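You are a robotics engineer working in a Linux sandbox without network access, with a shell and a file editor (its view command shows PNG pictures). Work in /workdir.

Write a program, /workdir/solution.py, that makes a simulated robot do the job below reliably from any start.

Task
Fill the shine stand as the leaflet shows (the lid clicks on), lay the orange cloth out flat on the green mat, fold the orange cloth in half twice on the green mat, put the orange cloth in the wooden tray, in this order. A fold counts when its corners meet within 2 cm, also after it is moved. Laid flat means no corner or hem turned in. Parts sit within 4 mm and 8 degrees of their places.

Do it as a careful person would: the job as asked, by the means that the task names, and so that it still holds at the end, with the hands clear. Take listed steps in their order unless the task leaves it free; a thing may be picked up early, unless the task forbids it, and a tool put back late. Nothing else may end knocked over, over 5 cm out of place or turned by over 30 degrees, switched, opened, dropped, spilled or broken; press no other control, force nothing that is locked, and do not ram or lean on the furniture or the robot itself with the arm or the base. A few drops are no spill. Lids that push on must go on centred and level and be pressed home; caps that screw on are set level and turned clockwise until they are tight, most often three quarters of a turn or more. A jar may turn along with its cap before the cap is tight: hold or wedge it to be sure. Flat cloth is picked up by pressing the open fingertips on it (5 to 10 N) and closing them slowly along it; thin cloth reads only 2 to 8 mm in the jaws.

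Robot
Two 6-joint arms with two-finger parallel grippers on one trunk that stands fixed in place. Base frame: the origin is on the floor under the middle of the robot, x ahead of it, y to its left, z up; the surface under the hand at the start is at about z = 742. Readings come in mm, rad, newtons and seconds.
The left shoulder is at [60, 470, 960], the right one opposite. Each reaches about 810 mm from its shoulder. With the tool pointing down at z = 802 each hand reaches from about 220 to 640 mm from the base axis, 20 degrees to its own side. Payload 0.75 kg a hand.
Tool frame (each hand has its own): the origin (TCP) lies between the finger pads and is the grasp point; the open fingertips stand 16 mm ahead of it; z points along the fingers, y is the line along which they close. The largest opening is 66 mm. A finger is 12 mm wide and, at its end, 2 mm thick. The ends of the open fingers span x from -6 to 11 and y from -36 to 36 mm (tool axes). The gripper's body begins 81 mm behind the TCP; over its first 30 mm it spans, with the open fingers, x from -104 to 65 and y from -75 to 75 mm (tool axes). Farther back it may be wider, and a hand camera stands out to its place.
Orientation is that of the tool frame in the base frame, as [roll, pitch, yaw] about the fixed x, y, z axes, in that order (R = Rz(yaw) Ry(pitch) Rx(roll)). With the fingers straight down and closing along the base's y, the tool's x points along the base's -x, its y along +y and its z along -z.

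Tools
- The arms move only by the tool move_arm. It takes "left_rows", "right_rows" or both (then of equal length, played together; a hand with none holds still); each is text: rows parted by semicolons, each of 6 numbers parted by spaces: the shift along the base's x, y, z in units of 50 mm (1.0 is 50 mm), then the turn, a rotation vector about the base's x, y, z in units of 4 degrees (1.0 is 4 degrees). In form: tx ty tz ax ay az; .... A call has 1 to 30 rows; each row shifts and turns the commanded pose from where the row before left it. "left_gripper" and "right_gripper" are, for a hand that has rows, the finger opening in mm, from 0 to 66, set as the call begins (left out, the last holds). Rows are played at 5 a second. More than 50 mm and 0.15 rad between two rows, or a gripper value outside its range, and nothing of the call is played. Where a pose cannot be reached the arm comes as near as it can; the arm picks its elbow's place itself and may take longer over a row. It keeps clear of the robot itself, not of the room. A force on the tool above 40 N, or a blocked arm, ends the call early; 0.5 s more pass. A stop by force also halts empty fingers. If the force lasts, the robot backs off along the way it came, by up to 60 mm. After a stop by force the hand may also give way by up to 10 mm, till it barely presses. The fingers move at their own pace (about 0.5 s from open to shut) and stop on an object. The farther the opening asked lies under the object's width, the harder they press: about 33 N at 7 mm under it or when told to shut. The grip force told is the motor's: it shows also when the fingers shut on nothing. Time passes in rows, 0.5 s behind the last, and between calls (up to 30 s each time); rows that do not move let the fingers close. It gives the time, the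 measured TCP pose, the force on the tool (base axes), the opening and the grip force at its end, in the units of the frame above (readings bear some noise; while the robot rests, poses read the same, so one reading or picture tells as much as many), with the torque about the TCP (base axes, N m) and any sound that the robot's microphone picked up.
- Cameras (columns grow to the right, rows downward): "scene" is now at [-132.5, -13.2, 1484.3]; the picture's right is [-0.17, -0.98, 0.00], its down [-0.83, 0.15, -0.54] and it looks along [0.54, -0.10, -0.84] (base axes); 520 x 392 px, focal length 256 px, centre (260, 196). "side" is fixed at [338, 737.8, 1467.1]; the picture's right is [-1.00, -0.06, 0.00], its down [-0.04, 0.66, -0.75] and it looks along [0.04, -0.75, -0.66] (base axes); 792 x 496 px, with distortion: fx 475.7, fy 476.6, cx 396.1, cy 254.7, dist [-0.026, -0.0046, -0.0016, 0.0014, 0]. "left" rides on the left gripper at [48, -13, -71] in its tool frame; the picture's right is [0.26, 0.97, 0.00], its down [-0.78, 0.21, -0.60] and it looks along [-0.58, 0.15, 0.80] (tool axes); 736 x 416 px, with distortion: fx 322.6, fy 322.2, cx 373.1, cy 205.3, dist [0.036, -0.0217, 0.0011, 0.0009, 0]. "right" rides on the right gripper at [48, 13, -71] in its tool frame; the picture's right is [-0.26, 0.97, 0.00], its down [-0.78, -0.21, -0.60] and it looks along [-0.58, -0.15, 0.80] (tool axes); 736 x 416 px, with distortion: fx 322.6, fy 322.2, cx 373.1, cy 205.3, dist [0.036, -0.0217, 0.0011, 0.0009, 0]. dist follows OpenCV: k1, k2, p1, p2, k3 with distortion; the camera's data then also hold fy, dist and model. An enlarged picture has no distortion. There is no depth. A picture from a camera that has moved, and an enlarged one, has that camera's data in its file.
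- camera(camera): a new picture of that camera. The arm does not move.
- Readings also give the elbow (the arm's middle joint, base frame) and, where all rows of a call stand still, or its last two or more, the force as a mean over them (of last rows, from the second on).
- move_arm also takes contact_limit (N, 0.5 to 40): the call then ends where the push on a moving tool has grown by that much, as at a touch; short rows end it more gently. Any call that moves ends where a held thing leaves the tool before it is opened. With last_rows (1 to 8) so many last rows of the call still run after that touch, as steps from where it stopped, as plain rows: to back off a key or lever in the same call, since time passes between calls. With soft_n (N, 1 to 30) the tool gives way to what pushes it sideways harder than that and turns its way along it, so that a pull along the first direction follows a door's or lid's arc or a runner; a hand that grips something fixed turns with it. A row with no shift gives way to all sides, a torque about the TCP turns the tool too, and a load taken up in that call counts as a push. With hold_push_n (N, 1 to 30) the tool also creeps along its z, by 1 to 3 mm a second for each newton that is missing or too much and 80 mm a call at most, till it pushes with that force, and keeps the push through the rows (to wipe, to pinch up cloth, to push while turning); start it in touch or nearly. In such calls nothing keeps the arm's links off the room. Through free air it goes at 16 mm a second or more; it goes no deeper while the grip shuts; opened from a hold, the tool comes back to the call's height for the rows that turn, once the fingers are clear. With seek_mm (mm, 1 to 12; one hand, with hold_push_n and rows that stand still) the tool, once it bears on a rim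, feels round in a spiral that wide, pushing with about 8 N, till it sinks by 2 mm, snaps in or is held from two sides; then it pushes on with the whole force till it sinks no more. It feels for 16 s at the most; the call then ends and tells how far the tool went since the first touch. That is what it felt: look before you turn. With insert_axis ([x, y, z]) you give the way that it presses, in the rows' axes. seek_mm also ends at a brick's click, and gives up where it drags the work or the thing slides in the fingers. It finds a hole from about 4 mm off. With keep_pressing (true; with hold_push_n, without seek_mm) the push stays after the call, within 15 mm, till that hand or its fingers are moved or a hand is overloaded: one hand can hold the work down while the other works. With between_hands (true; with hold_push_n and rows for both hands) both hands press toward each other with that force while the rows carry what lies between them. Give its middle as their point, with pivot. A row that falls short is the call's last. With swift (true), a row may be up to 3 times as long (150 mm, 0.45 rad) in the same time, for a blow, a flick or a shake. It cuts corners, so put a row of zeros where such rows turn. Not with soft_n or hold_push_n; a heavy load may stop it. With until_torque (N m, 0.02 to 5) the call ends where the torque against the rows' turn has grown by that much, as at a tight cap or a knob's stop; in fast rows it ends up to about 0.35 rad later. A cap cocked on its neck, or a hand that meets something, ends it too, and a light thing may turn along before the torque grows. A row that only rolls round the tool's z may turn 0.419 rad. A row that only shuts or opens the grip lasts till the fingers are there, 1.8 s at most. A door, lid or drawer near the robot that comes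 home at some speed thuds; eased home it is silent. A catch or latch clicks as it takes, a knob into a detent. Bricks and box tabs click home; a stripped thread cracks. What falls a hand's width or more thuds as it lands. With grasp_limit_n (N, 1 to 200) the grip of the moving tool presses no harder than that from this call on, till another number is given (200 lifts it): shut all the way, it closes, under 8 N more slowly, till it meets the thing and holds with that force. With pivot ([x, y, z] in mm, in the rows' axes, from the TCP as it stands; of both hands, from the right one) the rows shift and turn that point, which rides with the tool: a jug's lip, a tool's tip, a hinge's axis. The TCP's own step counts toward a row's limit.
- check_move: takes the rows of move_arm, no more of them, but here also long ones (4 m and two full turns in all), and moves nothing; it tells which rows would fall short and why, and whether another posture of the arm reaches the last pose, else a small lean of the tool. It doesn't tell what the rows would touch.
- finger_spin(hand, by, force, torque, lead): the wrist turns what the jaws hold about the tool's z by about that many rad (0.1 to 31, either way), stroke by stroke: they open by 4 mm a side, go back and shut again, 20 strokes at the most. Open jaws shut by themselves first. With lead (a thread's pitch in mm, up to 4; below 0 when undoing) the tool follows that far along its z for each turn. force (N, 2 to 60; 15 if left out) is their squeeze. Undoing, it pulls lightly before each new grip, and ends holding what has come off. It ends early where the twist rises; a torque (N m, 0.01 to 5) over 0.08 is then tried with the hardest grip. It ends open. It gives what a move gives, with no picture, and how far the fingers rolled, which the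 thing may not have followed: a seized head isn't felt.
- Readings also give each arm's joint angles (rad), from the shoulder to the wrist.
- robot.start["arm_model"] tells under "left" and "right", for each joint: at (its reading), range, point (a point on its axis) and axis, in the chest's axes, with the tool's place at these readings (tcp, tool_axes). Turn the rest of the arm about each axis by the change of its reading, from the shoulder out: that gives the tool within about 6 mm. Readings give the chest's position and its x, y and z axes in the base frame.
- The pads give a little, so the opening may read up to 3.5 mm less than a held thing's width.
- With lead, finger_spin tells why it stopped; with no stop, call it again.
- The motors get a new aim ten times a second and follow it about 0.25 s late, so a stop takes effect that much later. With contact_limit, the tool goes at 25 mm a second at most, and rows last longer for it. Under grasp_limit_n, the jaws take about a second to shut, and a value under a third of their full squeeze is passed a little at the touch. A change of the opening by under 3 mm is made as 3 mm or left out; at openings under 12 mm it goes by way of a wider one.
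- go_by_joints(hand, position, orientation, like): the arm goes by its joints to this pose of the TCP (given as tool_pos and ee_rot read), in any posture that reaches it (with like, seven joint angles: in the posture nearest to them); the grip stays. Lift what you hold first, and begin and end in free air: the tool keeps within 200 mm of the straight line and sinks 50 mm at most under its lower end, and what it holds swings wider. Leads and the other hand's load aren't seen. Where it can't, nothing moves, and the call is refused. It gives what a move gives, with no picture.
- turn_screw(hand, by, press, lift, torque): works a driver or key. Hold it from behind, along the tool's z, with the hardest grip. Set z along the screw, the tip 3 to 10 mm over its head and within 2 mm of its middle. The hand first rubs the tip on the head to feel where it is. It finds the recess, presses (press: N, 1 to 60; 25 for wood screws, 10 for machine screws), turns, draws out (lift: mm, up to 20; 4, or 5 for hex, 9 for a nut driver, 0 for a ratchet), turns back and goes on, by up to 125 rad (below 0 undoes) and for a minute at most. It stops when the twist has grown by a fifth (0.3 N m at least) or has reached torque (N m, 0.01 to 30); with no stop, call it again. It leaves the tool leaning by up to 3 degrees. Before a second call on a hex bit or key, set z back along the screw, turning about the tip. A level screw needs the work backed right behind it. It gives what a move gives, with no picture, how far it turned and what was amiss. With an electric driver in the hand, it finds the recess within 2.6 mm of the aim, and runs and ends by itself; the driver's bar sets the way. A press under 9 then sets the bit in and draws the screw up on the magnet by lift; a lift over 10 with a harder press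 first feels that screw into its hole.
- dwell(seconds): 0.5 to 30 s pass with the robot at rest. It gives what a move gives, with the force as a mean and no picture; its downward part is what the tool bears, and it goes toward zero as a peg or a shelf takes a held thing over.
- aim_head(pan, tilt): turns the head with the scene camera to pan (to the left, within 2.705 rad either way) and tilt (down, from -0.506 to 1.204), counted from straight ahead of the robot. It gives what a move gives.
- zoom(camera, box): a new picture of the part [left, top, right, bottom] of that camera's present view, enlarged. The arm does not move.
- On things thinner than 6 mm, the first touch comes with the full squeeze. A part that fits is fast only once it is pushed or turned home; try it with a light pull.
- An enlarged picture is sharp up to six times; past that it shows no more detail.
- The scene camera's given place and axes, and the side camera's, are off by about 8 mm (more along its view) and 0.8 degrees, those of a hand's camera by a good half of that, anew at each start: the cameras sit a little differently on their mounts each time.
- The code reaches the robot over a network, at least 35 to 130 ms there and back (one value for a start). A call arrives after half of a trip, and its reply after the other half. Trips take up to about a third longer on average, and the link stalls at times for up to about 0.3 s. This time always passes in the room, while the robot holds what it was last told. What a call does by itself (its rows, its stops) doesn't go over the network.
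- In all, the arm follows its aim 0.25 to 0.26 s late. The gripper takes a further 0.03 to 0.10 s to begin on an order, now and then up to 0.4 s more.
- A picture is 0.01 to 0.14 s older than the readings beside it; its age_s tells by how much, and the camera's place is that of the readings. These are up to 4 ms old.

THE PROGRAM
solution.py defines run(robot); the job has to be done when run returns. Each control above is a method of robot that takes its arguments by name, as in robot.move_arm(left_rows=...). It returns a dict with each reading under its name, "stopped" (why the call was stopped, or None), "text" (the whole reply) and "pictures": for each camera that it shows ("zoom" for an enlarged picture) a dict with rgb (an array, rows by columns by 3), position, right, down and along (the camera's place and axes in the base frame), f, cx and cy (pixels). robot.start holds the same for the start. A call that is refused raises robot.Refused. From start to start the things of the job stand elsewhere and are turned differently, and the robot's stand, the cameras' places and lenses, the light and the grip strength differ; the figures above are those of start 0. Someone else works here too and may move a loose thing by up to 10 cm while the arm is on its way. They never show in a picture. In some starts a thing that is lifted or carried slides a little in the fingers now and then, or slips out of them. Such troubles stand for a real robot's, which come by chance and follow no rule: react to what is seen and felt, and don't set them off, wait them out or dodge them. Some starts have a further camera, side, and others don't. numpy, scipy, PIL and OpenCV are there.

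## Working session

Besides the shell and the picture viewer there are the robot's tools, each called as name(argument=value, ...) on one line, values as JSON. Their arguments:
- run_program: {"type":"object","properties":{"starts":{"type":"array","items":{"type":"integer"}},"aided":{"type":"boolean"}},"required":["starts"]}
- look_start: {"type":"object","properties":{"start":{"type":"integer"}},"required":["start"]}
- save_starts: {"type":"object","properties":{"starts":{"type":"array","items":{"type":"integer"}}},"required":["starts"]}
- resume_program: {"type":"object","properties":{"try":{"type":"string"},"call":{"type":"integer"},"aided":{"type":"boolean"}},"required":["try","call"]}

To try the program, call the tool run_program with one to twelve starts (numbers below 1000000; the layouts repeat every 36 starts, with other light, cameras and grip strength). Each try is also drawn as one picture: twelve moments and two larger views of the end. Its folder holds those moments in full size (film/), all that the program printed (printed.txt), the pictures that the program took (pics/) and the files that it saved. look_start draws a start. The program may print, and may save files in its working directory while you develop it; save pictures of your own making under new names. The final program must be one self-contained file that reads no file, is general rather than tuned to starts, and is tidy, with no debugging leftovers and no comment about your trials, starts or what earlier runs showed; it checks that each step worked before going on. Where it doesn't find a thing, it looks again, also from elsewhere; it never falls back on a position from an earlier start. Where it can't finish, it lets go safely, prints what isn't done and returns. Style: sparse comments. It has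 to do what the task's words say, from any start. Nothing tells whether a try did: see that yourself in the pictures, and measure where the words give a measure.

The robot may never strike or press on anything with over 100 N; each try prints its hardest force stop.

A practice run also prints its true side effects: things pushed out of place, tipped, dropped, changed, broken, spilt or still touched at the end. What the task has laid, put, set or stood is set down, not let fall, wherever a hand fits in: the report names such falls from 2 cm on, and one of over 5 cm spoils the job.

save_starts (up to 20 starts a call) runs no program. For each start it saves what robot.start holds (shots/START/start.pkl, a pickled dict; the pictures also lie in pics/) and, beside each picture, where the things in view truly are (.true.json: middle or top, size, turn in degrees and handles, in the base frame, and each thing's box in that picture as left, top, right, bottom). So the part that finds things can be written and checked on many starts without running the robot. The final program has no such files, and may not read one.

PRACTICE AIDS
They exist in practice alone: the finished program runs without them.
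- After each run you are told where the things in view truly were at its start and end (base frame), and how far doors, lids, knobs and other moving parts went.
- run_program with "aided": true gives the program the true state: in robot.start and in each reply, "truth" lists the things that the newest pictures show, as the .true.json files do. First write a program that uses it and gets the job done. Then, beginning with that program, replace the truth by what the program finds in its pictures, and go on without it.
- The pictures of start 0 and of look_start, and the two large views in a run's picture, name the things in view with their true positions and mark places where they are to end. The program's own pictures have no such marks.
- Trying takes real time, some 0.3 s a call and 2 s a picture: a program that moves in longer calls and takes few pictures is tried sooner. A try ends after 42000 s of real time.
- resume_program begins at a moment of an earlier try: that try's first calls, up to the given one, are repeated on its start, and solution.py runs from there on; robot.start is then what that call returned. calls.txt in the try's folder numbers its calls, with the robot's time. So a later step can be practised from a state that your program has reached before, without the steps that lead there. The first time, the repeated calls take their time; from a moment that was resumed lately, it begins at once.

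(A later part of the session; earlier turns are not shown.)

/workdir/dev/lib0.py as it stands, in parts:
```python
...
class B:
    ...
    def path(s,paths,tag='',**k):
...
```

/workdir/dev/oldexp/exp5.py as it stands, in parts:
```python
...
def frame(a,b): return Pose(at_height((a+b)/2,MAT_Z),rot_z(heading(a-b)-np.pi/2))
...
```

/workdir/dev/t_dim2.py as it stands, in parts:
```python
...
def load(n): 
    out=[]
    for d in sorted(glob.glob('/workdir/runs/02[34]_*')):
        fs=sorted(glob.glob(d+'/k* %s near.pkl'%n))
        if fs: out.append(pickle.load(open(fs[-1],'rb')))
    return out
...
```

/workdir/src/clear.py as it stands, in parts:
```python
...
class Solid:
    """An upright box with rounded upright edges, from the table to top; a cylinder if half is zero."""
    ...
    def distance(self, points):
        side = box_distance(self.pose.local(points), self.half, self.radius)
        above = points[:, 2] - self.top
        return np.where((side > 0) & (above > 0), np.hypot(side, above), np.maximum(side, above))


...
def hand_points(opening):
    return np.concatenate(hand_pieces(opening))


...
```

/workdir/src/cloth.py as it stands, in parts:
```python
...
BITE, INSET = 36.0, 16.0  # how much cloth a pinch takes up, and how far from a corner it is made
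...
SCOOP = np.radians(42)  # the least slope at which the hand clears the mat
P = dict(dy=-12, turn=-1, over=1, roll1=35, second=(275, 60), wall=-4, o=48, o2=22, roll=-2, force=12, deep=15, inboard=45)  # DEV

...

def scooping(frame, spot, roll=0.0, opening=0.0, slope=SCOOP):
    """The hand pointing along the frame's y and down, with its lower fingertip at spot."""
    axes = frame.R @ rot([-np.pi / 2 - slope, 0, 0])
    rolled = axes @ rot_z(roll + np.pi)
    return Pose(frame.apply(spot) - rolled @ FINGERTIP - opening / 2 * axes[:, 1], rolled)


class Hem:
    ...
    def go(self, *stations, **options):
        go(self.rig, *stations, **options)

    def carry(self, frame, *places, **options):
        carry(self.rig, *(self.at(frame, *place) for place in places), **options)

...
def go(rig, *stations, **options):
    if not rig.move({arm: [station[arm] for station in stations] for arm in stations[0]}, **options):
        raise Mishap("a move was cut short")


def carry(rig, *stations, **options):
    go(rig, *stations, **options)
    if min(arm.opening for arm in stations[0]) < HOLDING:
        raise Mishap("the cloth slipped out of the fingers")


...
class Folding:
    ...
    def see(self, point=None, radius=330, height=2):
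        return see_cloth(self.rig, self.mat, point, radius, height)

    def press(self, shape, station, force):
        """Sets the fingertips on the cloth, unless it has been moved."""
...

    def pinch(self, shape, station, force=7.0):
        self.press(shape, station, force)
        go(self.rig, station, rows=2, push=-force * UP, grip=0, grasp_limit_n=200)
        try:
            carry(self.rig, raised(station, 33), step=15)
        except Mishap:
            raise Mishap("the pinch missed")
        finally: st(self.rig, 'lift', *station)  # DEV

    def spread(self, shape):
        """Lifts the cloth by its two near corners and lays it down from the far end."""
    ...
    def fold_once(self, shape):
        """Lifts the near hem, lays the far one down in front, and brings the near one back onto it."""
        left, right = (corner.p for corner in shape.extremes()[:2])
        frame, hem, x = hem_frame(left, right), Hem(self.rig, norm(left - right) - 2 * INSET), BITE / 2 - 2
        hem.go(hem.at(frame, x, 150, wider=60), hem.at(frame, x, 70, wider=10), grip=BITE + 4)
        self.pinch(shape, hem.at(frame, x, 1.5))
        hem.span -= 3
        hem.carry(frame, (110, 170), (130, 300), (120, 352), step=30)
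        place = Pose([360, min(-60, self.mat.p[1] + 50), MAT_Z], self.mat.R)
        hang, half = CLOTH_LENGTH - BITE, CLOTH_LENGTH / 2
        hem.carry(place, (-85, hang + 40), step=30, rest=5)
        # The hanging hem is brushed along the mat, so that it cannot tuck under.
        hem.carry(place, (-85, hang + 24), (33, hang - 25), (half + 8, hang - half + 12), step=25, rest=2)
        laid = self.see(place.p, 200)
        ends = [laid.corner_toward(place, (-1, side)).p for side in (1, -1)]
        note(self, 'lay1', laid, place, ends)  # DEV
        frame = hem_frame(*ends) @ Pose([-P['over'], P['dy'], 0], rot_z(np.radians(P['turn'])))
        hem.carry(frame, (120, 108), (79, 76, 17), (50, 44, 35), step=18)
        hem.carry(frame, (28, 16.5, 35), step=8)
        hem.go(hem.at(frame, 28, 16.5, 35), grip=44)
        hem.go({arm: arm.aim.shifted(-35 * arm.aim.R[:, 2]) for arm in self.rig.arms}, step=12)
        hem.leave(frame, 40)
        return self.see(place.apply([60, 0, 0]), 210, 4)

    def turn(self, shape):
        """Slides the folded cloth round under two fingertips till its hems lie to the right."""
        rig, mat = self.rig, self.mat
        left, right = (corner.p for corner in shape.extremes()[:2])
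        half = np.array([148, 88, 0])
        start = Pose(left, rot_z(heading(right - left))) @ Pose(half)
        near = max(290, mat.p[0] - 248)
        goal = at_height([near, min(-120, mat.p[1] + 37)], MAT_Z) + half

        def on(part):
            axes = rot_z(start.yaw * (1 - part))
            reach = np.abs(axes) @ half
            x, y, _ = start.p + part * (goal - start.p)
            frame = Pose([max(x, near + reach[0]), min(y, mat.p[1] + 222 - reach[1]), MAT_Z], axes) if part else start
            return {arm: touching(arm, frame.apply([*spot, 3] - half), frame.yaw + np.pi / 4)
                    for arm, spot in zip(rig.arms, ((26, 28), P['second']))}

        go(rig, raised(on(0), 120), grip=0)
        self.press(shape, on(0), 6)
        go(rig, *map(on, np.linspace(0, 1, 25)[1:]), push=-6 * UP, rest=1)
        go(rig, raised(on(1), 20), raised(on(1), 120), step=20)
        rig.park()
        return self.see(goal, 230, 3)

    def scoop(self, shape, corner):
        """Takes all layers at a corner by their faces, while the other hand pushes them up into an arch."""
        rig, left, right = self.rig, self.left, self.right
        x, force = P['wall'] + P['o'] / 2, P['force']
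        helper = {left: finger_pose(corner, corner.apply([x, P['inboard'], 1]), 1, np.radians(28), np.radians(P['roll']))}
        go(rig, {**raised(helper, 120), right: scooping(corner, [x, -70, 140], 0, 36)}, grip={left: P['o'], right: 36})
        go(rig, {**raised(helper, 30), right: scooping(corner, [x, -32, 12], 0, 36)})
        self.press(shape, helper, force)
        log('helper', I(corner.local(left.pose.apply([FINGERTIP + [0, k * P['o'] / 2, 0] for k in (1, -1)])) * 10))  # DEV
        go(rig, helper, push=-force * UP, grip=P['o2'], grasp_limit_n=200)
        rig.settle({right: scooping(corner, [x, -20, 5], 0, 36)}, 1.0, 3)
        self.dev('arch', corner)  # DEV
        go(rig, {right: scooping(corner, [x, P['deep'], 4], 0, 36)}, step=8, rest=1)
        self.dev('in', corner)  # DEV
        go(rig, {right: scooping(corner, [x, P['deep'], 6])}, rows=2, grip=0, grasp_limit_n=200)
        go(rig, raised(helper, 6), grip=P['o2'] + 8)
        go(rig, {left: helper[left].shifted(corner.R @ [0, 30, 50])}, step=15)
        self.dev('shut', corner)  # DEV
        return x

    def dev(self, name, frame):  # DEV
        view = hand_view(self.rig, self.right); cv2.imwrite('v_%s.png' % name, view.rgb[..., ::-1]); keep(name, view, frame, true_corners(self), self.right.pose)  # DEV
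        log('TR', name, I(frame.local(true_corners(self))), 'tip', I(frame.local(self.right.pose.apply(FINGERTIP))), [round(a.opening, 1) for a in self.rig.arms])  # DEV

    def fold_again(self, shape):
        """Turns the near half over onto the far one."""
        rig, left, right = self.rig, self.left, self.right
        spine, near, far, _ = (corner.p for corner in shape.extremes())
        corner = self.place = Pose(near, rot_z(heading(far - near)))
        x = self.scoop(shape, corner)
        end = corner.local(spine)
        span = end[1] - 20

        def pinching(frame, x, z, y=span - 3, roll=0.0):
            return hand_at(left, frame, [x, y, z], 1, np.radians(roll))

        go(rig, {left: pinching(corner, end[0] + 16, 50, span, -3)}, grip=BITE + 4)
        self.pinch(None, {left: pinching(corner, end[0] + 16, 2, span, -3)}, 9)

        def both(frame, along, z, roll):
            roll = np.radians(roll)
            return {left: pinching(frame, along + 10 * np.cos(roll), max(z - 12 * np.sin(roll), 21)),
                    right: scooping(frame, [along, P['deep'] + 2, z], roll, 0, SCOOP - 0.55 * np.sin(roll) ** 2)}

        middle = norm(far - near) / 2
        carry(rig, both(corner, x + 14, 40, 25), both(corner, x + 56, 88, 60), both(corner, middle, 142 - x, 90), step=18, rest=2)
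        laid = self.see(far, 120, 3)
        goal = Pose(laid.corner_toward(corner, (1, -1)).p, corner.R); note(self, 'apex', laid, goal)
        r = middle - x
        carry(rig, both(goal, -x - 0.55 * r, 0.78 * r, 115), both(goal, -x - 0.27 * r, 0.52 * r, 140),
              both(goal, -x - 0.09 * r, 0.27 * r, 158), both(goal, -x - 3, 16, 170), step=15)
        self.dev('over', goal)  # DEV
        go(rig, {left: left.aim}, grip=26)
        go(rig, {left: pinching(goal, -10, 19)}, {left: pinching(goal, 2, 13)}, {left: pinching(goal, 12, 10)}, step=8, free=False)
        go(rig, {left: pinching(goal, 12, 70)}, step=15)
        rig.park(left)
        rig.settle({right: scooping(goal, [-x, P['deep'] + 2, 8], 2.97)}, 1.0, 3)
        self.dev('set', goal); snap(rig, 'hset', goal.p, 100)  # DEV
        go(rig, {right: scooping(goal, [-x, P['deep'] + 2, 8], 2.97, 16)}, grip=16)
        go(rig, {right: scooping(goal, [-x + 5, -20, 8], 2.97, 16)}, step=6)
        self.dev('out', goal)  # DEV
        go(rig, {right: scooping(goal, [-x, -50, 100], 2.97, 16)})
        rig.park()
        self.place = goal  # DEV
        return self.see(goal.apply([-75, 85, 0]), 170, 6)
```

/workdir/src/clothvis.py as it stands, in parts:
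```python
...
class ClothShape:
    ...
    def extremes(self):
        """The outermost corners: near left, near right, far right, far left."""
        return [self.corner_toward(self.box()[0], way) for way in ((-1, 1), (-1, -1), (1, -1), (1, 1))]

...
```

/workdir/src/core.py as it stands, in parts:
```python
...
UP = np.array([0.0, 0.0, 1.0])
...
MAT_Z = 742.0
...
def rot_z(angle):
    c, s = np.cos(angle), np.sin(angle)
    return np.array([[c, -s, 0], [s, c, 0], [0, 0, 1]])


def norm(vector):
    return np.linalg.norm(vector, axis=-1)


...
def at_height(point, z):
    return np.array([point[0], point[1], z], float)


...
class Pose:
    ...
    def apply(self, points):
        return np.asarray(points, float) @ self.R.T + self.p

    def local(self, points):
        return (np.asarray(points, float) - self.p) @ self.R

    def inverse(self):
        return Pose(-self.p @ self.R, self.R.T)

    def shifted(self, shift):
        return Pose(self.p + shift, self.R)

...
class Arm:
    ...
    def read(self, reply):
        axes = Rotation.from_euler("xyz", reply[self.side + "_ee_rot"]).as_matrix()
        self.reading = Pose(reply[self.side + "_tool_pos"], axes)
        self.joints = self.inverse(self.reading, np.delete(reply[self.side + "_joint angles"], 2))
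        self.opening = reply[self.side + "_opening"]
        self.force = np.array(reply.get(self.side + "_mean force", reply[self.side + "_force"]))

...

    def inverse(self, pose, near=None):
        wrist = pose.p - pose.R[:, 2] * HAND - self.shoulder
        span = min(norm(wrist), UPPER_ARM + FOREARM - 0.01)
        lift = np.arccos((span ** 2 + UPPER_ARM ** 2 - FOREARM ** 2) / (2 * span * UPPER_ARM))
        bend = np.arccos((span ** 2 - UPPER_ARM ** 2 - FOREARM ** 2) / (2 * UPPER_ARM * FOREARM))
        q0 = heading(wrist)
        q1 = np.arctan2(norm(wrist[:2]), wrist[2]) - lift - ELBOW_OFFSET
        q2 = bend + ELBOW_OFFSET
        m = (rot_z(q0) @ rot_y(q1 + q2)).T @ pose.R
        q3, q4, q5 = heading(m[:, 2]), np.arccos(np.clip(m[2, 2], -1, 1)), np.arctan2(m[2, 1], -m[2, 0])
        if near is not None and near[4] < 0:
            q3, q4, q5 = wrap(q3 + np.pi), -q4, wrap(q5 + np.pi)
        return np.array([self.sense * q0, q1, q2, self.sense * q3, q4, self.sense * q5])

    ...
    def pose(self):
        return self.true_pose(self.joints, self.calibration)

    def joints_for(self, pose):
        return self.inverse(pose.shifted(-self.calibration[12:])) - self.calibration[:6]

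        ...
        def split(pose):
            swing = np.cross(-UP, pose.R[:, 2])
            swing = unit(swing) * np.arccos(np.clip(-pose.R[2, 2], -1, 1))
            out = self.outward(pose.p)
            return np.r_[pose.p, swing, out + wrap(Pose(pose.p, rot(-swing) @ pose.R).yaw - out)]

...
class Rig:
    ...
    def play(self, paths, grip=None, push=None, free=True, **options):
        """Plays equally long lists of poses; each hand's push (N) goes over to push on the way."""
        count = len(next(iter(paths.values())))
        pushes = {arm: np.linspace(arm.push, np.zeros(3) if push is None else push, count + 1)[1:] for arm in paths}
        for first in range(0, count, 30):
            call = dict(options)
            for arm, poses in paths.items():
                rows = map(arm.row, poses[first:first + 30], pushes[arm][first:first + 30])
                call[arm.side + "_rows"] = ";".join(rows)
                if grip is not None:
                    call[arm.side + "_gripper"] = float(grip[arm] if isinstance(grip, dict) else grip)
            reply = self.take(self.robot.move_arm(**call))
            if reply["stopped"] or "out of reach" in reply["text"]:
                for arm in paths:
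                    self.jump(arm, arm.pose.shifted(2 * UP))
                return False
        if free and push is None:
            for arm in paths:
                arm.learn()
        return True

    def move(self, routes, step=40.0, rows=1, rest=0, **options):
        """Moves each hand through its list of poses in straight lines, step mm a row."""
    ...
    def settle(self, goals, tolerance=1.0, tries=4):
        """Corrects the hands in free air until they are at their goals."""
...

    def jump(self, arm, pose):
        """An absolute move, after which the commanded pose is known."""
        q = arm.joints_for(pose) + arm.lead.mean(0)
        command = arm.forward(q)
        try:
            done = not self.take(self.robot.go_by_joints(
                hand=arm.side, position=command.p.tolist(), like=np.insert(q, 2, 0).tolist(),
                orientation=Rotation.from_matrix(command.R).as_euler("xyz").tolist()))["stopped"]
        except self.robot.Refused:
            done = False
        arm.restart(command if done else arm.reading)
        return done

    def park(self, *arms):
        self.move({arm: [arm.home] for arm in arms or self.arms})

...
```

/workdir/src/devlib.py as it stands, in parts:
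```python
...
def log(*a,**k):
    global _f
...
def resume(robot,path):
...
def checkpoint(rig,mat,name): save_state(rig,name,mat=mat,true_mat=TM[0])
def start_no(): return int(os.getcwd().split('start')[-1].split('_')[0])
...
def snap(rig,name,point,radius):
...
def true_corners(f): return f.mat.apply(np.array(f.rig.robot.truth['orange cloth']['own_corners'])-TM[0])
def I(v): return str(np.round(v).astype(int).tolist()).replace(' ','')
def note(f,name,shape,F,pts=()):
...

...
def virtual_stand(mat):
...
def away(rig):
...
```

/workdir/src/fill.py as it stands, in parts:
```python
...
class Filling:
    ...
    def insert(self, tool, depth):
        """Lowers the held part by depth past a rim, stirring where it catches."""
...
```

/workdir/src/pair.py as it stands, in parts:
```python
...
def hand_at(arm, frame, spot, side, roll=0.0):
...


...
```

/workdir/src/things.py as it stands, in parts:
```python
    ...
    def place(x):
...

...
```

View /workdir/tmp/v.png

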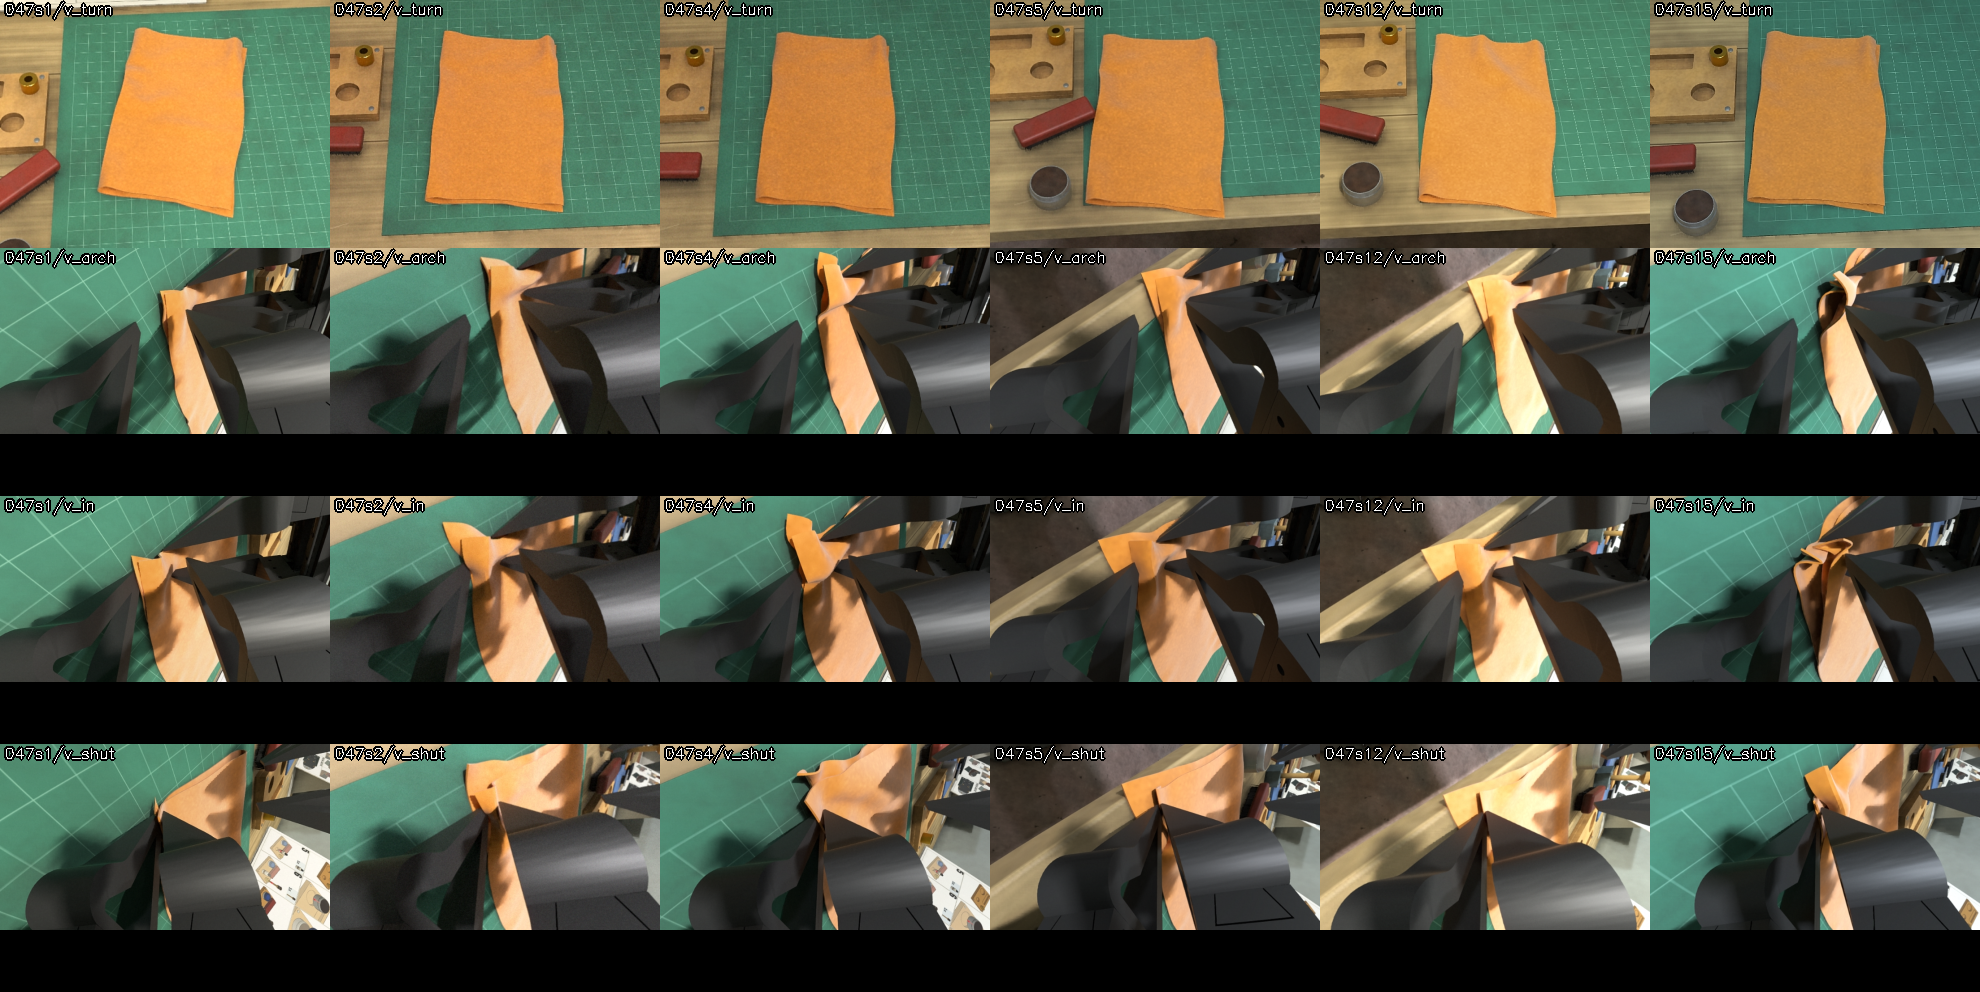

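```bash
cd /workdir && grep -h -E "^(lift|state turn)" runs/047_start*/log.txt | grep -vE "lift .* r " | tr '\n' '|'; ls runs/047_start1/film | tail -4 | tr '\n' ' '; python3 - <<'E'
import cv2,numpy as np
T=[]
for n,k in ((4,'arch'),(15,'arch'),(1,'arch'),(1,'shut')):
    a=cv2.imread(f'/workdir/runs/047_start{n}/v_{k}.png')[0:300,250:600]; T.append(cv2.resize(np.rot90(a).copy(),None,fx=1.5,fy=1.5,interpolation=cv2.INTER_CUBIC))
b=[cv2.resize(cv2.imread(f'/workdir/runs/047_start{n}/v_turn.png')[-300:,100:700],(900,450)) for n in (1,2)]
cv2.imwrite('/workdir/tmp/v.png',np.vstack([np.hstack(T),np.hstack(b)]))
E
```

```text
state turn at call 53|lift 79 l 0.0 0.0 0.0 F-1 1 1 o0.0|state turn at call 56|lift 85 l 0.0 0.0 0.0 F-1 0 -1 o0.0|state turn at call 58|lift 84 l 0.0 0.0 0.0 F-2 3 -1 o0.0|state turn at call 55|lift 82 l -1.2 -0.8 1.1 F0 0 -2 o0.4|state turn at call 55|lift 82 l -2.5 -1.9 0.8 F-1 0 -3 o0.0|state turn at call 57|lift 83 l 1.5 1.1 0.9 F0 -1 -3 o0.2|08_95s.png 09_105s.png 10_111s.png 11_124s.png 
```

View /workdir/tmp/v.png

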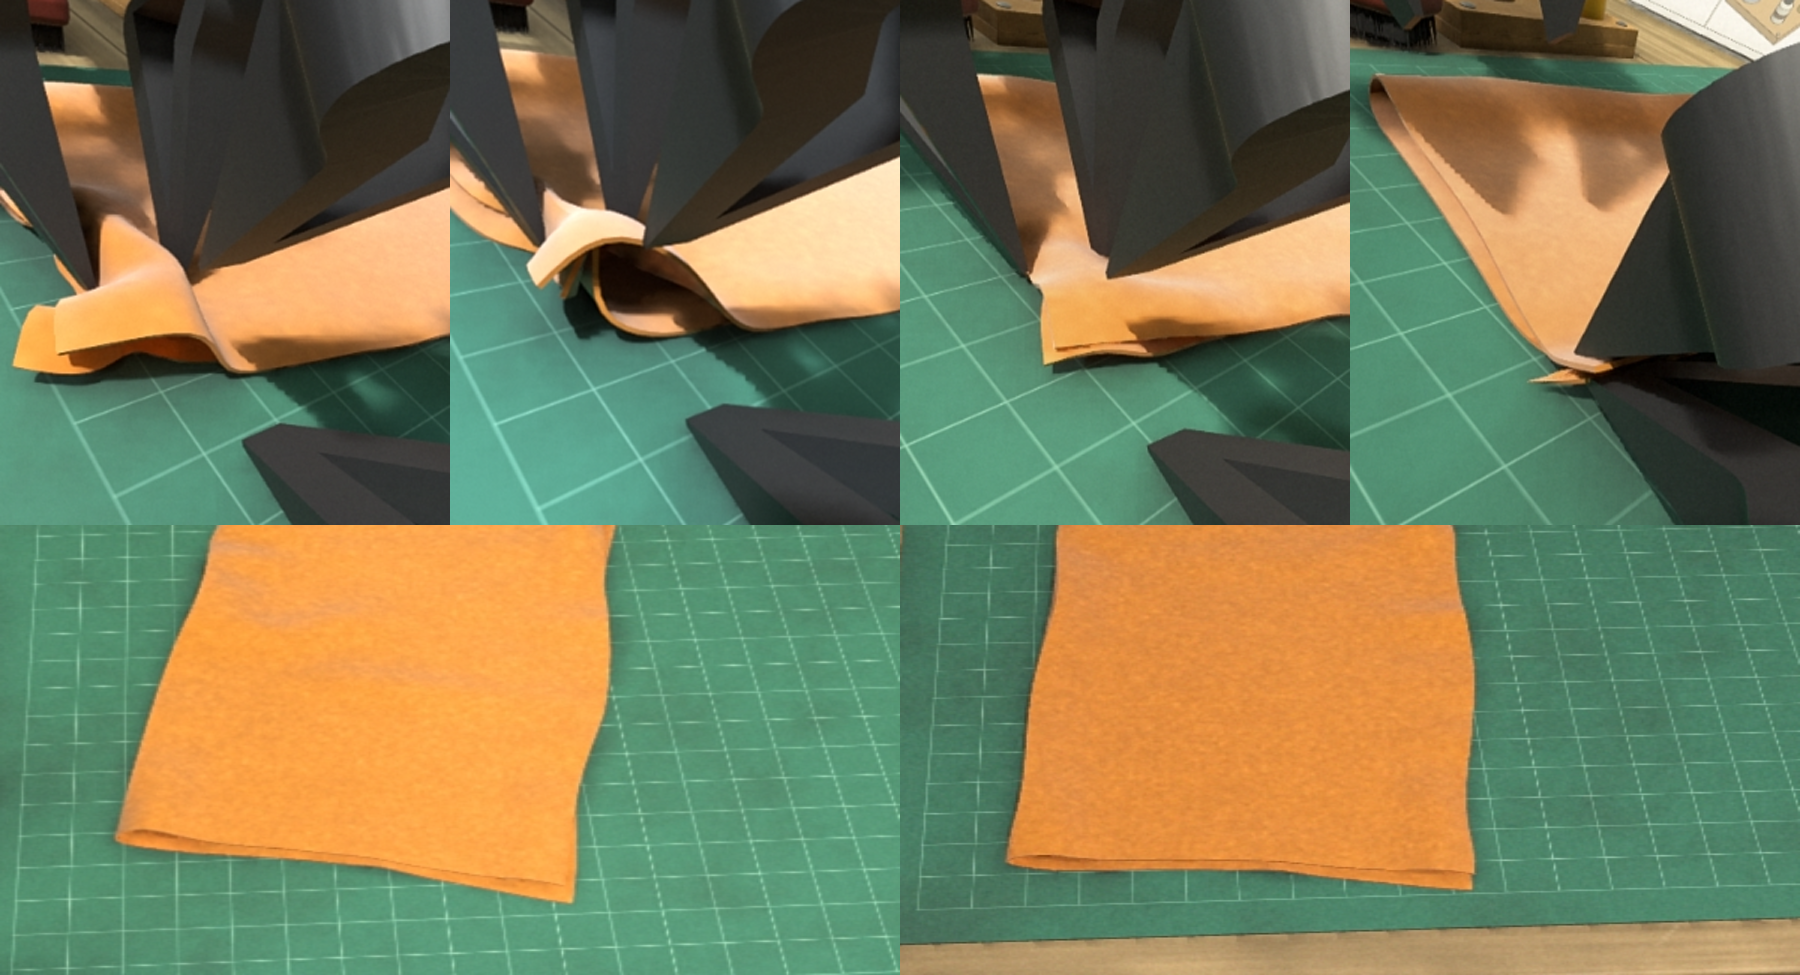

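```bash
cd /workdir
python3 - <<'E'
s=open('src/cloth.py').read()
a=s.index("    def scoop(self"); b=s.index("    def dev(self")
s=s[:a]+s[b:]
s=s.replace('''def scooping(frame, spot, roll=0.0, opening=0.0, slope=SCOOP):''','''def scooping(frame, spot, roll=0.0, opening=0.0, slope=SCOOP, yaw=0.0):''').replace("axes = frame.R @ rot([-np.pi / 2 - slope, 0, 0])","axes = frame.R @ rot_z(yaw) @ rot([-np.pi / 2 - slope, 0, 0])")
a=s.index("        x = self.scoop(shape, corner)"); b=s.index("        def both(")
s=s[:a]+'''        end = corner.local(spine)
        span, x = end[1] - 20, P['x']

        def pinching(frame, x, z, y=span - 3, roll=0.0):
            return hand_at(left, frame, [x, y, z], 1, np.radians(roll))

        def tracing(x, y, z=2, yaw=P['yaw']):
            return scooping(corner, [x, y, z], 0, P['o'], np.radians(35), np.radians(yaw))

        go(rig, {left: pinching(corner, end[0] + 16, 120, span), right: tracing(-40, 30, 130)}, grip={left: BITE + 4, right: P['o']})
        self.pinch(shape, {left: pinching(corner, end[0] + 16, 2.5, span, -5)}, 7, 20 * corner.R[:, 0])
        carry(rig, {left: pinching(corner, P['lx'], P['lz'], span - 30)}, step=15)
        go(rig, {right: tracing(-22, P['enter'] - 27, 20)}, {right: tracing(-22, P['enter'] - 27, 5)})
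        rig.settle({right: tracing(-17, P['enter'] - 22, 3)}, 1.5, 2)
        self.dev('t0', corner)  # DEV
        go(rig, {right: tracing(P['in'], P['enter'] + P['in'] - 5)}, step=10)
        self.dev('t1', corner)  # DEV
        go(rig, {left: pinching(corner, 28, 50, span - 12), right: tracing(P['in'], 65)}, step=8)
        self.dev('t2', corner)  # DEV
        go(rig, {left: pinching(corner, 30, 38, span - 3), right: tracing(P['in'], 42, yaw=P['yaw'] * 0.7)},
           {left: pinching(corner, 30, 36, span - 3), right: tracing(x, P['deep'], yaw=0)}, step=8)
        self.dev('t3', corner)  # DEV
        go(rig, {right: scooping(corner, [x, P['deep'], 4], 0, P['o'])})
        go(rig, {right: scooping(corner, [x, P['deep'], 6], 0, P['o'] / 2)}, rows=2, grip=0, grasp_limit_n=200)
        self.dev('shut', corner)  # DEV

'''+s[b:]
s=s.replace('''    def pinch(self, shape, station, force=7.0):
        self.press(shape, station, force)
''','''    def pinch(self, shape, station, force=7.0, sweep=0.0):
        self.press(shape, station, force)
        station = {arm: pose.shifted(sweep) for arm, pose in station.items()}
''')
s=s.replace("second=(275, 60), wall=-4, o=48, o2=22, roll=-2, force=12, deep=15, inboard=45)","second=(275, 110), o=40, deep=20, x=22, yaw=-42, lx=22, lz=70, enter=100)\nP['in'] = 32")
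s=s.replace("        log('TR', name, I(frame.local(true_corners(self))), 'tip'","        snap(self.rig, 'h' + name, frame.apply([10, 80, 20]), 130)  # DEV\n        log('TR', name, I(frame.local(true_corners(self))), 'tip'")
open('src/cloth.py','w').write(s)
E
cp solution.py dev/full_cloth.py
cat > solution.py <<'E'
import sys; sys.path.insert(0,'/workdir/src')
from cloth import *
def run(robot):
    try:
        rig,mat=resume(robot,'047_start%d/turn'%start_no()); virtual_stand(mat); f=Folding(rig,mat); s=f.see(np.array([440,-40,742.]),230,3)
        log('TR pre',spread(true_corners(f),1))
        s=f.fold_again(s)
        note(f,'fold2',s,f.place); log('RESULT f2',spread(true_corners(f),2),I(f.place.local(true_corners(f)))); checkpoint(rig,mat,'fold2')
    except Trouble as e: log('TROUBLE',e)
    away(rig)
E
cat > dev/trace.py <<'E'
import cv2,numpy as np,sys,os,glob
rows=[]
for d in sys.argv[1].split(','):
    d=glob.glob('/workdir/runs/%s*'%d)[0]; A=[];B=[]
    for k in sys.argv[2:]:
        a=cv2.imread(f'{d}/v_{k}.png'); h=cv2.imread(f'{d}/v_h{k}.png')
        if h is None and a is not None: h,a=a,None
        A.append(np.zeros((330,330,3),np.uint8) if a is None else np.rot90(a[0:330,240:570],-1 if k in('over','set','out') else 1))
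        B.append(np.zeros((248,330,3),np.uint8) if h is None else cv2.resize(h,(330,248),interpolation=cv2.INTER_AREA))
    rows+=[np.hstack(A),np.hstack(B)]
cv2.imwrite('/workdir/tmp/v.png',np.vstack(rows))
E
```

```text
(no output)
```

resume_program(try="047_start2", call=55, aided=true)

```text
start 2: the program ran to its end; ended at 103 s after 7 calls; force stops 0; side effects: none; picture: runs/048_start2/film.png
truly, at the start (base frame, mm): small wax tin middle [346.0, 220.0, 754.0], turned -91.0 degrees; white lotion bottle middle [277.0, 337.0, 775.0], turned 16.0 degrees; red shine brush middle [412.0, 205.0, 755.0], turned -93.0 degrees; dauber middle [405.0, 330.0, 797.0], turned -90.0 degrees; blue tin lid middle [487.0, 374.0, 745.0], turned 3.0 degrees; orange cloth middle [465.0, -57.0, 753.0], its own corners [[538.0, 55.0, 744.0], [622.0, -76.0, 743.0], [438.0, -206.0, 743.0], [276.0, 5.0, 743.0]], 52% lying open; green mat top [495.0, -100.0, 742.0], turned -90.0 degrees; wooden tray top [465.0, -450.0, 745.0], turned -90.0 degrees; steel shank middle [355.0, 450.0, 762.0], turned 0.0 degrees; cork filler middle [460.0, 450.0, 762.0], turned 0.0 degrees
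truly, at the end (base frame, mm): small wax tin middle [346.0, 220.0, 754.0], turned -91.0 degrees; white lotion bottle middle [277.0, 337.0, 775.0], turned 16.0 degrees; red shine brush middle [412.0, 205.0, 755.0], turned -93.0 degrees; dauber middle [405.0, 330.0, 797.0], turned -90.0 degrees; blue tin lid middle [487.0, 374.0, 745.0], turned 3.0 degrees; orange cloth middle [458.0, -33.0, 744.0], its own corners [[296.0, -107.0, 743.0], [588.0, -127.0, 743.0], [597.0, -123.0, 745.0], [305.0, -109.0, 744.0]], 51% lying open; green mat top [495.0, -100.0, 742.0], turned -90.0 degrees; wooden tray top [465.0, -450.0, 745.0], turned -90.0 degrees
```

```bash
cd /workdir && grep "state turn" runs/047_start*/log.txt | sed 's/runs.047_//; s/.log.txt:state turn at call//' | tr '\n' ' '; D=$(ls -d runs/048*); echo $D; cut -c1-170 $D/log.txt; tail -5 $D/printed.txt; python3 dev/trace.py 048 t0 t1 t2 t3 shut fold2
```

```text
start1 53 start12 56 start15 58 start2 55 start4 55 start5 57 runs/048_start2
TR pre xy 10 3d 10 [[8, -2, 1], [9, 3, 2]]
TEXT 3 right hand out of reach, approached as far as the arm can: row 11 (row 11: joint 6 at its end (1 is at the shoulder); short by 6.0 mm and 0.017 rad)
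TROUBLE a move was cut short[ WARN:0@0.009] global loadsave.cpp:275 findDecoder imread_('/workdir/runs/048_start2/v_t0.png'): can't open/read file: check file path/integrity
[ WARN:0@0.009] global loadsave.cpp:275 findDecoder imread_('/workdir/runs/048_start2/v_ht0.png'): can't open/read file: check file path/integrity
[ WARN:0@0.009] global loadsave.cpp:275 findDecoder imread_('/workdir/runs/048_start2/v_t1.png'): can't open/read file: check file path/integrity
[ WARN:0@0.009] global loadsave.cpp:275 findDecoder imread_('/workdir/runs/048_start2/v_ht1.png'): can't open/read file: check file path/integrity
[ WARN:0@0.009] global loadsave.cpp:275 findDecoder imread_('/workdir/runs/048_start2/v_t2.png'): can't open/read file: check file path/integrity
[ WARN:0@0.009] global loadsave.cpp:275 findDecoder imread_('/workdir/runs/048_start2/v_ht2.png'): can't open/read file: check file path/integrity
[ WARN:0@0.009] global loadsave.cpp:275 findDecoder imread_('/workdir/runs/048_start2/v_t3.png'): can't open/read file: check file path/integrity
[ WARN:0@0.009] global loadsave.cpp:275 findDecoder imread_('/workdir/runs/048_start2/v_ht3.png'): can't open/read file: check file path/integrity
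[ WARN:0@0.009] global loadsave.cpp:275 findDecoder imread_('/workdir/runs/048_start2/v_shut.png'): can't open/read file: check file path/integrity
[ WARN:0@0.009] global loadsave.cpp:275 findDecoder imread_('/workdir/runs/048_start2/v_hshut.png'): can't open/read file: check file path/integrity
[ WARN:0@0.009] global loadsave.cpp:275 findDecoder imread_('/workdir/runs/048_start2/v_fold2.png'): can't open/read file: check file path/integrity
[ WARN:0@0.009] global loadsave.cpp:275 findDecoder imread_('/workdir/runs/048_start2/v_hfold2.png'): can't open/read file: check file path/integrity
```

View /workdir/tmp/v.png

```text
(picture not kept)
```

```bash
cd /workdir && sed -i '1a cv2.setLogLevel(0) if hasattr(cv2,"setLogLevel") else cv2.utils.logging.setLogLevel(0)' dev/trace.py && cat > dev/chk.py <<'E'
import sys,pickle; sys.path.insert(0,'/workdir/src')
from cloth import *
np.set_printoptions(precision=2)
rig,ex=pickle.load(open('/workdir/runs/047_start2/turn.pkl','rb')); L,R=rig.arms
print(R.limits.T)
B=Solid(Pose([-120,0,0]),(300,700),0,870)
for x0,y0 in ((290,-120),(340,-60),(340,-163)):
    C=Pose([x0,y0,MAT_Z]); print(x0,y0)
    for yaw in (-25,-40):
      for x,y,z in ((-22,73,5),(32,127,2),(32,42,2)):
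        p=scooping(C,[x,y,z],0,40,np.radians(35),np.radians(yaw)); print(' ',yaw,x,y,R.joints_for(p),'base %.0f'%B.distance(p.apply(hand_points(40))).min())
E
python3 dev/chk.py; rm -f log.txt
```

```text
[[-3.05 -1.82  0.03 -3.05 -1.83 -3.05]
 [ 3.05  1.22  3.11  3.05  2.2   3.05]]
290 -120
  -25 -22 73 [ 1.09  0.6   2.24  3.12  0.67 -1.57] base -15
  -25 32 127 [ 1.03  0.71  1.95  2.99  0.48 -1.48] base 23
  -25 32 42 [ 0.88  0.62  2.22  2.85  0.68 -1.48] base 23
  -40 -22 73 [ 1.23  0.61  2.22 -2.64  0.68 -1.75] base -36
  -40 32 127 [ 1.14  0.71  1.94 -2.64  0.5  -1.84] base -7
  -40 32 42 [ 1.02  0.62  2.24 -2.91  0.68 -1.65] base -7
340 -60
  -25 -22 73 [ 1.04  0.7   1.94  3.02  0.47 -1.5 ] base 19
  -25 32 127 [ 1.    0.85  1.6   2.79  0.28 -1.29] base 73
  -25 32 42 [ 0.88  0.72  1.91  2.73  0.48 -1.33] base 73
  -40 -22 73 [ 1.16  0.71  1.92 -2.6   0.49 -1.87] base -10
  -40 32 127 [ 1.09  0.85  1.59 -2.47  0.31 -2.06] base 31
  -40 32 42 [ 0.99  0.72  1.93 -2.89  0.47 -1.71] base 31
340 -163
  -25 -22 73 [ 0.87  0.6   2.27  2.84  0.7  -1.48] base 19
  -25 32 127 [ 0.85  0.7   1.97  2.71  0.52 -1.34] base 73
  -25 32 42 [ 0.67  0.62  2.2   2.58  0.69 -1.38] base 73
  -40 -22 73 [ 1.01  0.59  2.28 -2.92  0.7  -1.64] base -10
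  -40 32 127 [ 0.97  0.69  1.99 -2.95  0.51 -1.67] base 31
  -40 32 42 [ 0.81  0.61  2.25  3.1   0.68 -1.56] base 31
```

```bash
cd /workdir && grep -n "joints_for\|def hand_view" -r src/*.py | grep -v "core.py" ; sed -n '/^def hand_view/,/^$/p;/^def fit_grid/,/^$/p' src/calib.py && python3 - <<'E'
s=open('src/core.py').read()
s=s.replace('''        self.joints = self.inverse(self.reading, np.delete(reply[self.side + "_joint angles"], 2))
''','''        self.cocked = reply[self.side + "_joint angles"][5] < 0  # the wrist is bent back
        self.joints = self.inverse(self.reading)
''').replace("def inverse(self, pose, near=None):","def inverse(self, pose):").replace("if near is not None and near[4] < 0:","if self.cocked:")
s=s.replace('''    def jump(self, arm, pose):
        """An absolute move, after which the commanded pose is known."""
''','''    def jump(self, arm, pose, cocked=False):
        """An absolute move, after which the commanded pose is known."""
        arm.cocked = cocked
''').replace('''        except self.robot.Refused:
            done = False
''','''        except self.robot.Refused:
            done = False
            arm.read(self.reply)
''').replace("self.jump(arm, arm.pose.shifted(2 * UP))","self.jump(arm, arm.pose.shifted(2 * UP), arm.cocked)")
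s=s.replace('''        self.move({arm: [arm.home] for arm in arms or self.arms})''','''        for arm in arms or self.arms:
            if arm.cocked:
                self.jump(arm, arm.home)
        self.move({arm: [arm.home] for arm in arms or self.arms})''')
open('src/core.py','w').write(s)
open('src/devlib.py','a').write("Arm.cocked=False\n")
s=open('src/cloth.py').read()
s=s.replace("rot_z(roll + np.pi)","rot_z(roll)")
s=s.replace("left, right = (corner.p for corner in shape.extremes()[:2])\n        half","left, right = (corner.p for corner in shape.extremes()[P['k']:][:2])\n        half")
s=s.replace("near = max(290, mat.p[0] - 248)\n        goal = at_height([near,","near = 295\n        goal = at_height([355,").replace("second=(275, 110)","k=0, second=(245, 90)")
s=s.replace("""        go(rig, {left: pinching(corner, end[0] + 16, 120, span), right: tracing(-40, 30, 130)}, grip""","""        rig.jump(right, tracing(0, -60, 170), True)
        go(rig, {left: pinching(corner, end[0] + 16, 120, span), right: tracing(-20, 0, 120)}, grip""")
s=s.replace("""        middle = norm(far - near) / 2
""","""        middle = norm(far - near) / 2
        back = np.array([280 - near[0], 0, 0])
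        corner, far = corner.shifted(back), far + back
        carry(rig, both(corner, x, 16, 5), step=12)
        self.dev('tow', corner)  # DEV
""")
open('src/cloth.py','w').write(s)
s=open('dev/chk.py').read()
s=s[:s.index("for x0,y0")]+'''R.cocked=True
for y0 in (-120,-163):
    C=Pose([355,y0,MAT_Z])
    for x,y,z,yaw in ((0,-60,170,-42),(-22,73,5,-42),(32,127,2,-42),(22,20,2,0)):
        p=scooping(C,[x,y,z],0,40,np.radians(35),np.radians(yaw)); print(' ',yaw,x,y,R.joints_for(p),'base %.0f'%B.distance(p.apply(hand_points(40))).min())
    C=Pose([280,y0,MAT_Z])
    for x,z,r in ((22,16,5),(76,88,60),(148,122,90),(241,66,140),(276,8,170)):
        r=np.radians(r); p=scooping(C,[x,17,z],r,0,SCOOP-.55*np.sin(r)**2); print(x,R.joints_for(p),'base %.0f'%B.distance(p.apply(hand_points(0))).min())
'''
open('dev/chk.py','w').write(s)
E
python3 dev/chk.py; rm -f log.txt; sed -i "s/        log('TR pre'/        P['k']=1; s=f.turn(s); checkpoint(rig,mat,'turn'); log('TR pre'/" solution.py; sed -i "s/-1 if k in('over','set','out') else 1/1 if k in('over','set','out') else -1/" dev/trace.py
```

```text
src/calib.py:133:def hand_view(rig, arm):
src/fill.py:135:            q = arm.joints_for(tool)
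def fit_grid(view, mat, reaches):
    """The view moved to where the grid puts it, and the matches; None where they disagree."""
    for reach in reaches:
        found = match_grid(view, mat, reach)
        if len(found[0]) < 50:
            return None
        fit = solve(lambda x: np.r_[misfit(view.moved(x), *found), 0.02 * x / POSE_SCALE], np.zeros(6),
                    POSE_SCALE, loss="cauchy", f_scale=max(0.4, reach / 3))
        view = view.moved(fit.x)
    close = np.abs(misfit(view, *found)) < 0.8
    return (view, [column[close] for column in found]) if close.mean() > 0.75 else None

def hand_view(rig, arm):
    view = View(rig.robot.camera(camera=arm.side)["pictures"][arm.side]).placed(arm.mount(arm.calibration))
    view.hidden = finger_mask(view, arm.opening)
    return view.placed(arm.camera(arm.joints, arm.calibration))

[[-3.05 -1.82  0.03 -3.05 -1.83 -3.05]
 [ 3.05  1.22  3.11  3.05  2.2   3.05]]
  -42 0 -60 [ 0.74 -0.08  2.43 -0.38 -0.2  -1.23] base 86
  -42 -22 73 [ 1.08  0.65  2.1   0.39 -0.6  -1.75] base -25
  -42 32 127 [ 1.02  0.77  1.79  0.43 -0.42 -1.84] base 25
  0 22 20 [ 0.57  0.7   1.96 -1.33 -0.79 -1.02] base 84
22 [ 0.7   0.56  2.22 -1.16 -0.66 -1.06] base 7
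76 [ 0.5   0.6   2.13 -1.19 -1.09 -0.14] base 90
148 [ 0.39  0.68  1.87 -1.3  -1.21  0.55] base 172
241 [ 0.36  0.87  1.39 -1.73 -0.99  1.87] base 271
276 [ 0.38  1.05  1.1  -2.04 -0.93  2.67] base 311
  -42 0 -60 [ 0.59 -0.16  2.52 -0.81 -0.27 -0.9 ] base 86
  -42 -22 73 [ 1.01  0.6   2.25  0.26 -0.69 -1.66] base -25
  -42 32 127 [ 0.96  0.71  1.95  0.26 -0.5  -1.71] base 25
  0 22 20 [ 0.47  0.67  2.05 -1.38 -0.84 -1.09] base 84
22 [ 0.59  0.53  2.31 -1.2  -0.72 -1.14] base 7
76 [ 0.38  0.57  2.2  -1.29 -1.15 -0.18] base 90
148 [ 0.29  0.66  1.94 -1.38 -1.27  0.52] base 172
241 [ 0.28  0.84  1.47 -1.75 -1.05  1.81] base 271
276 [ 0.31  1.    1.21 -2.02 -0.96  2.58] base 311
```

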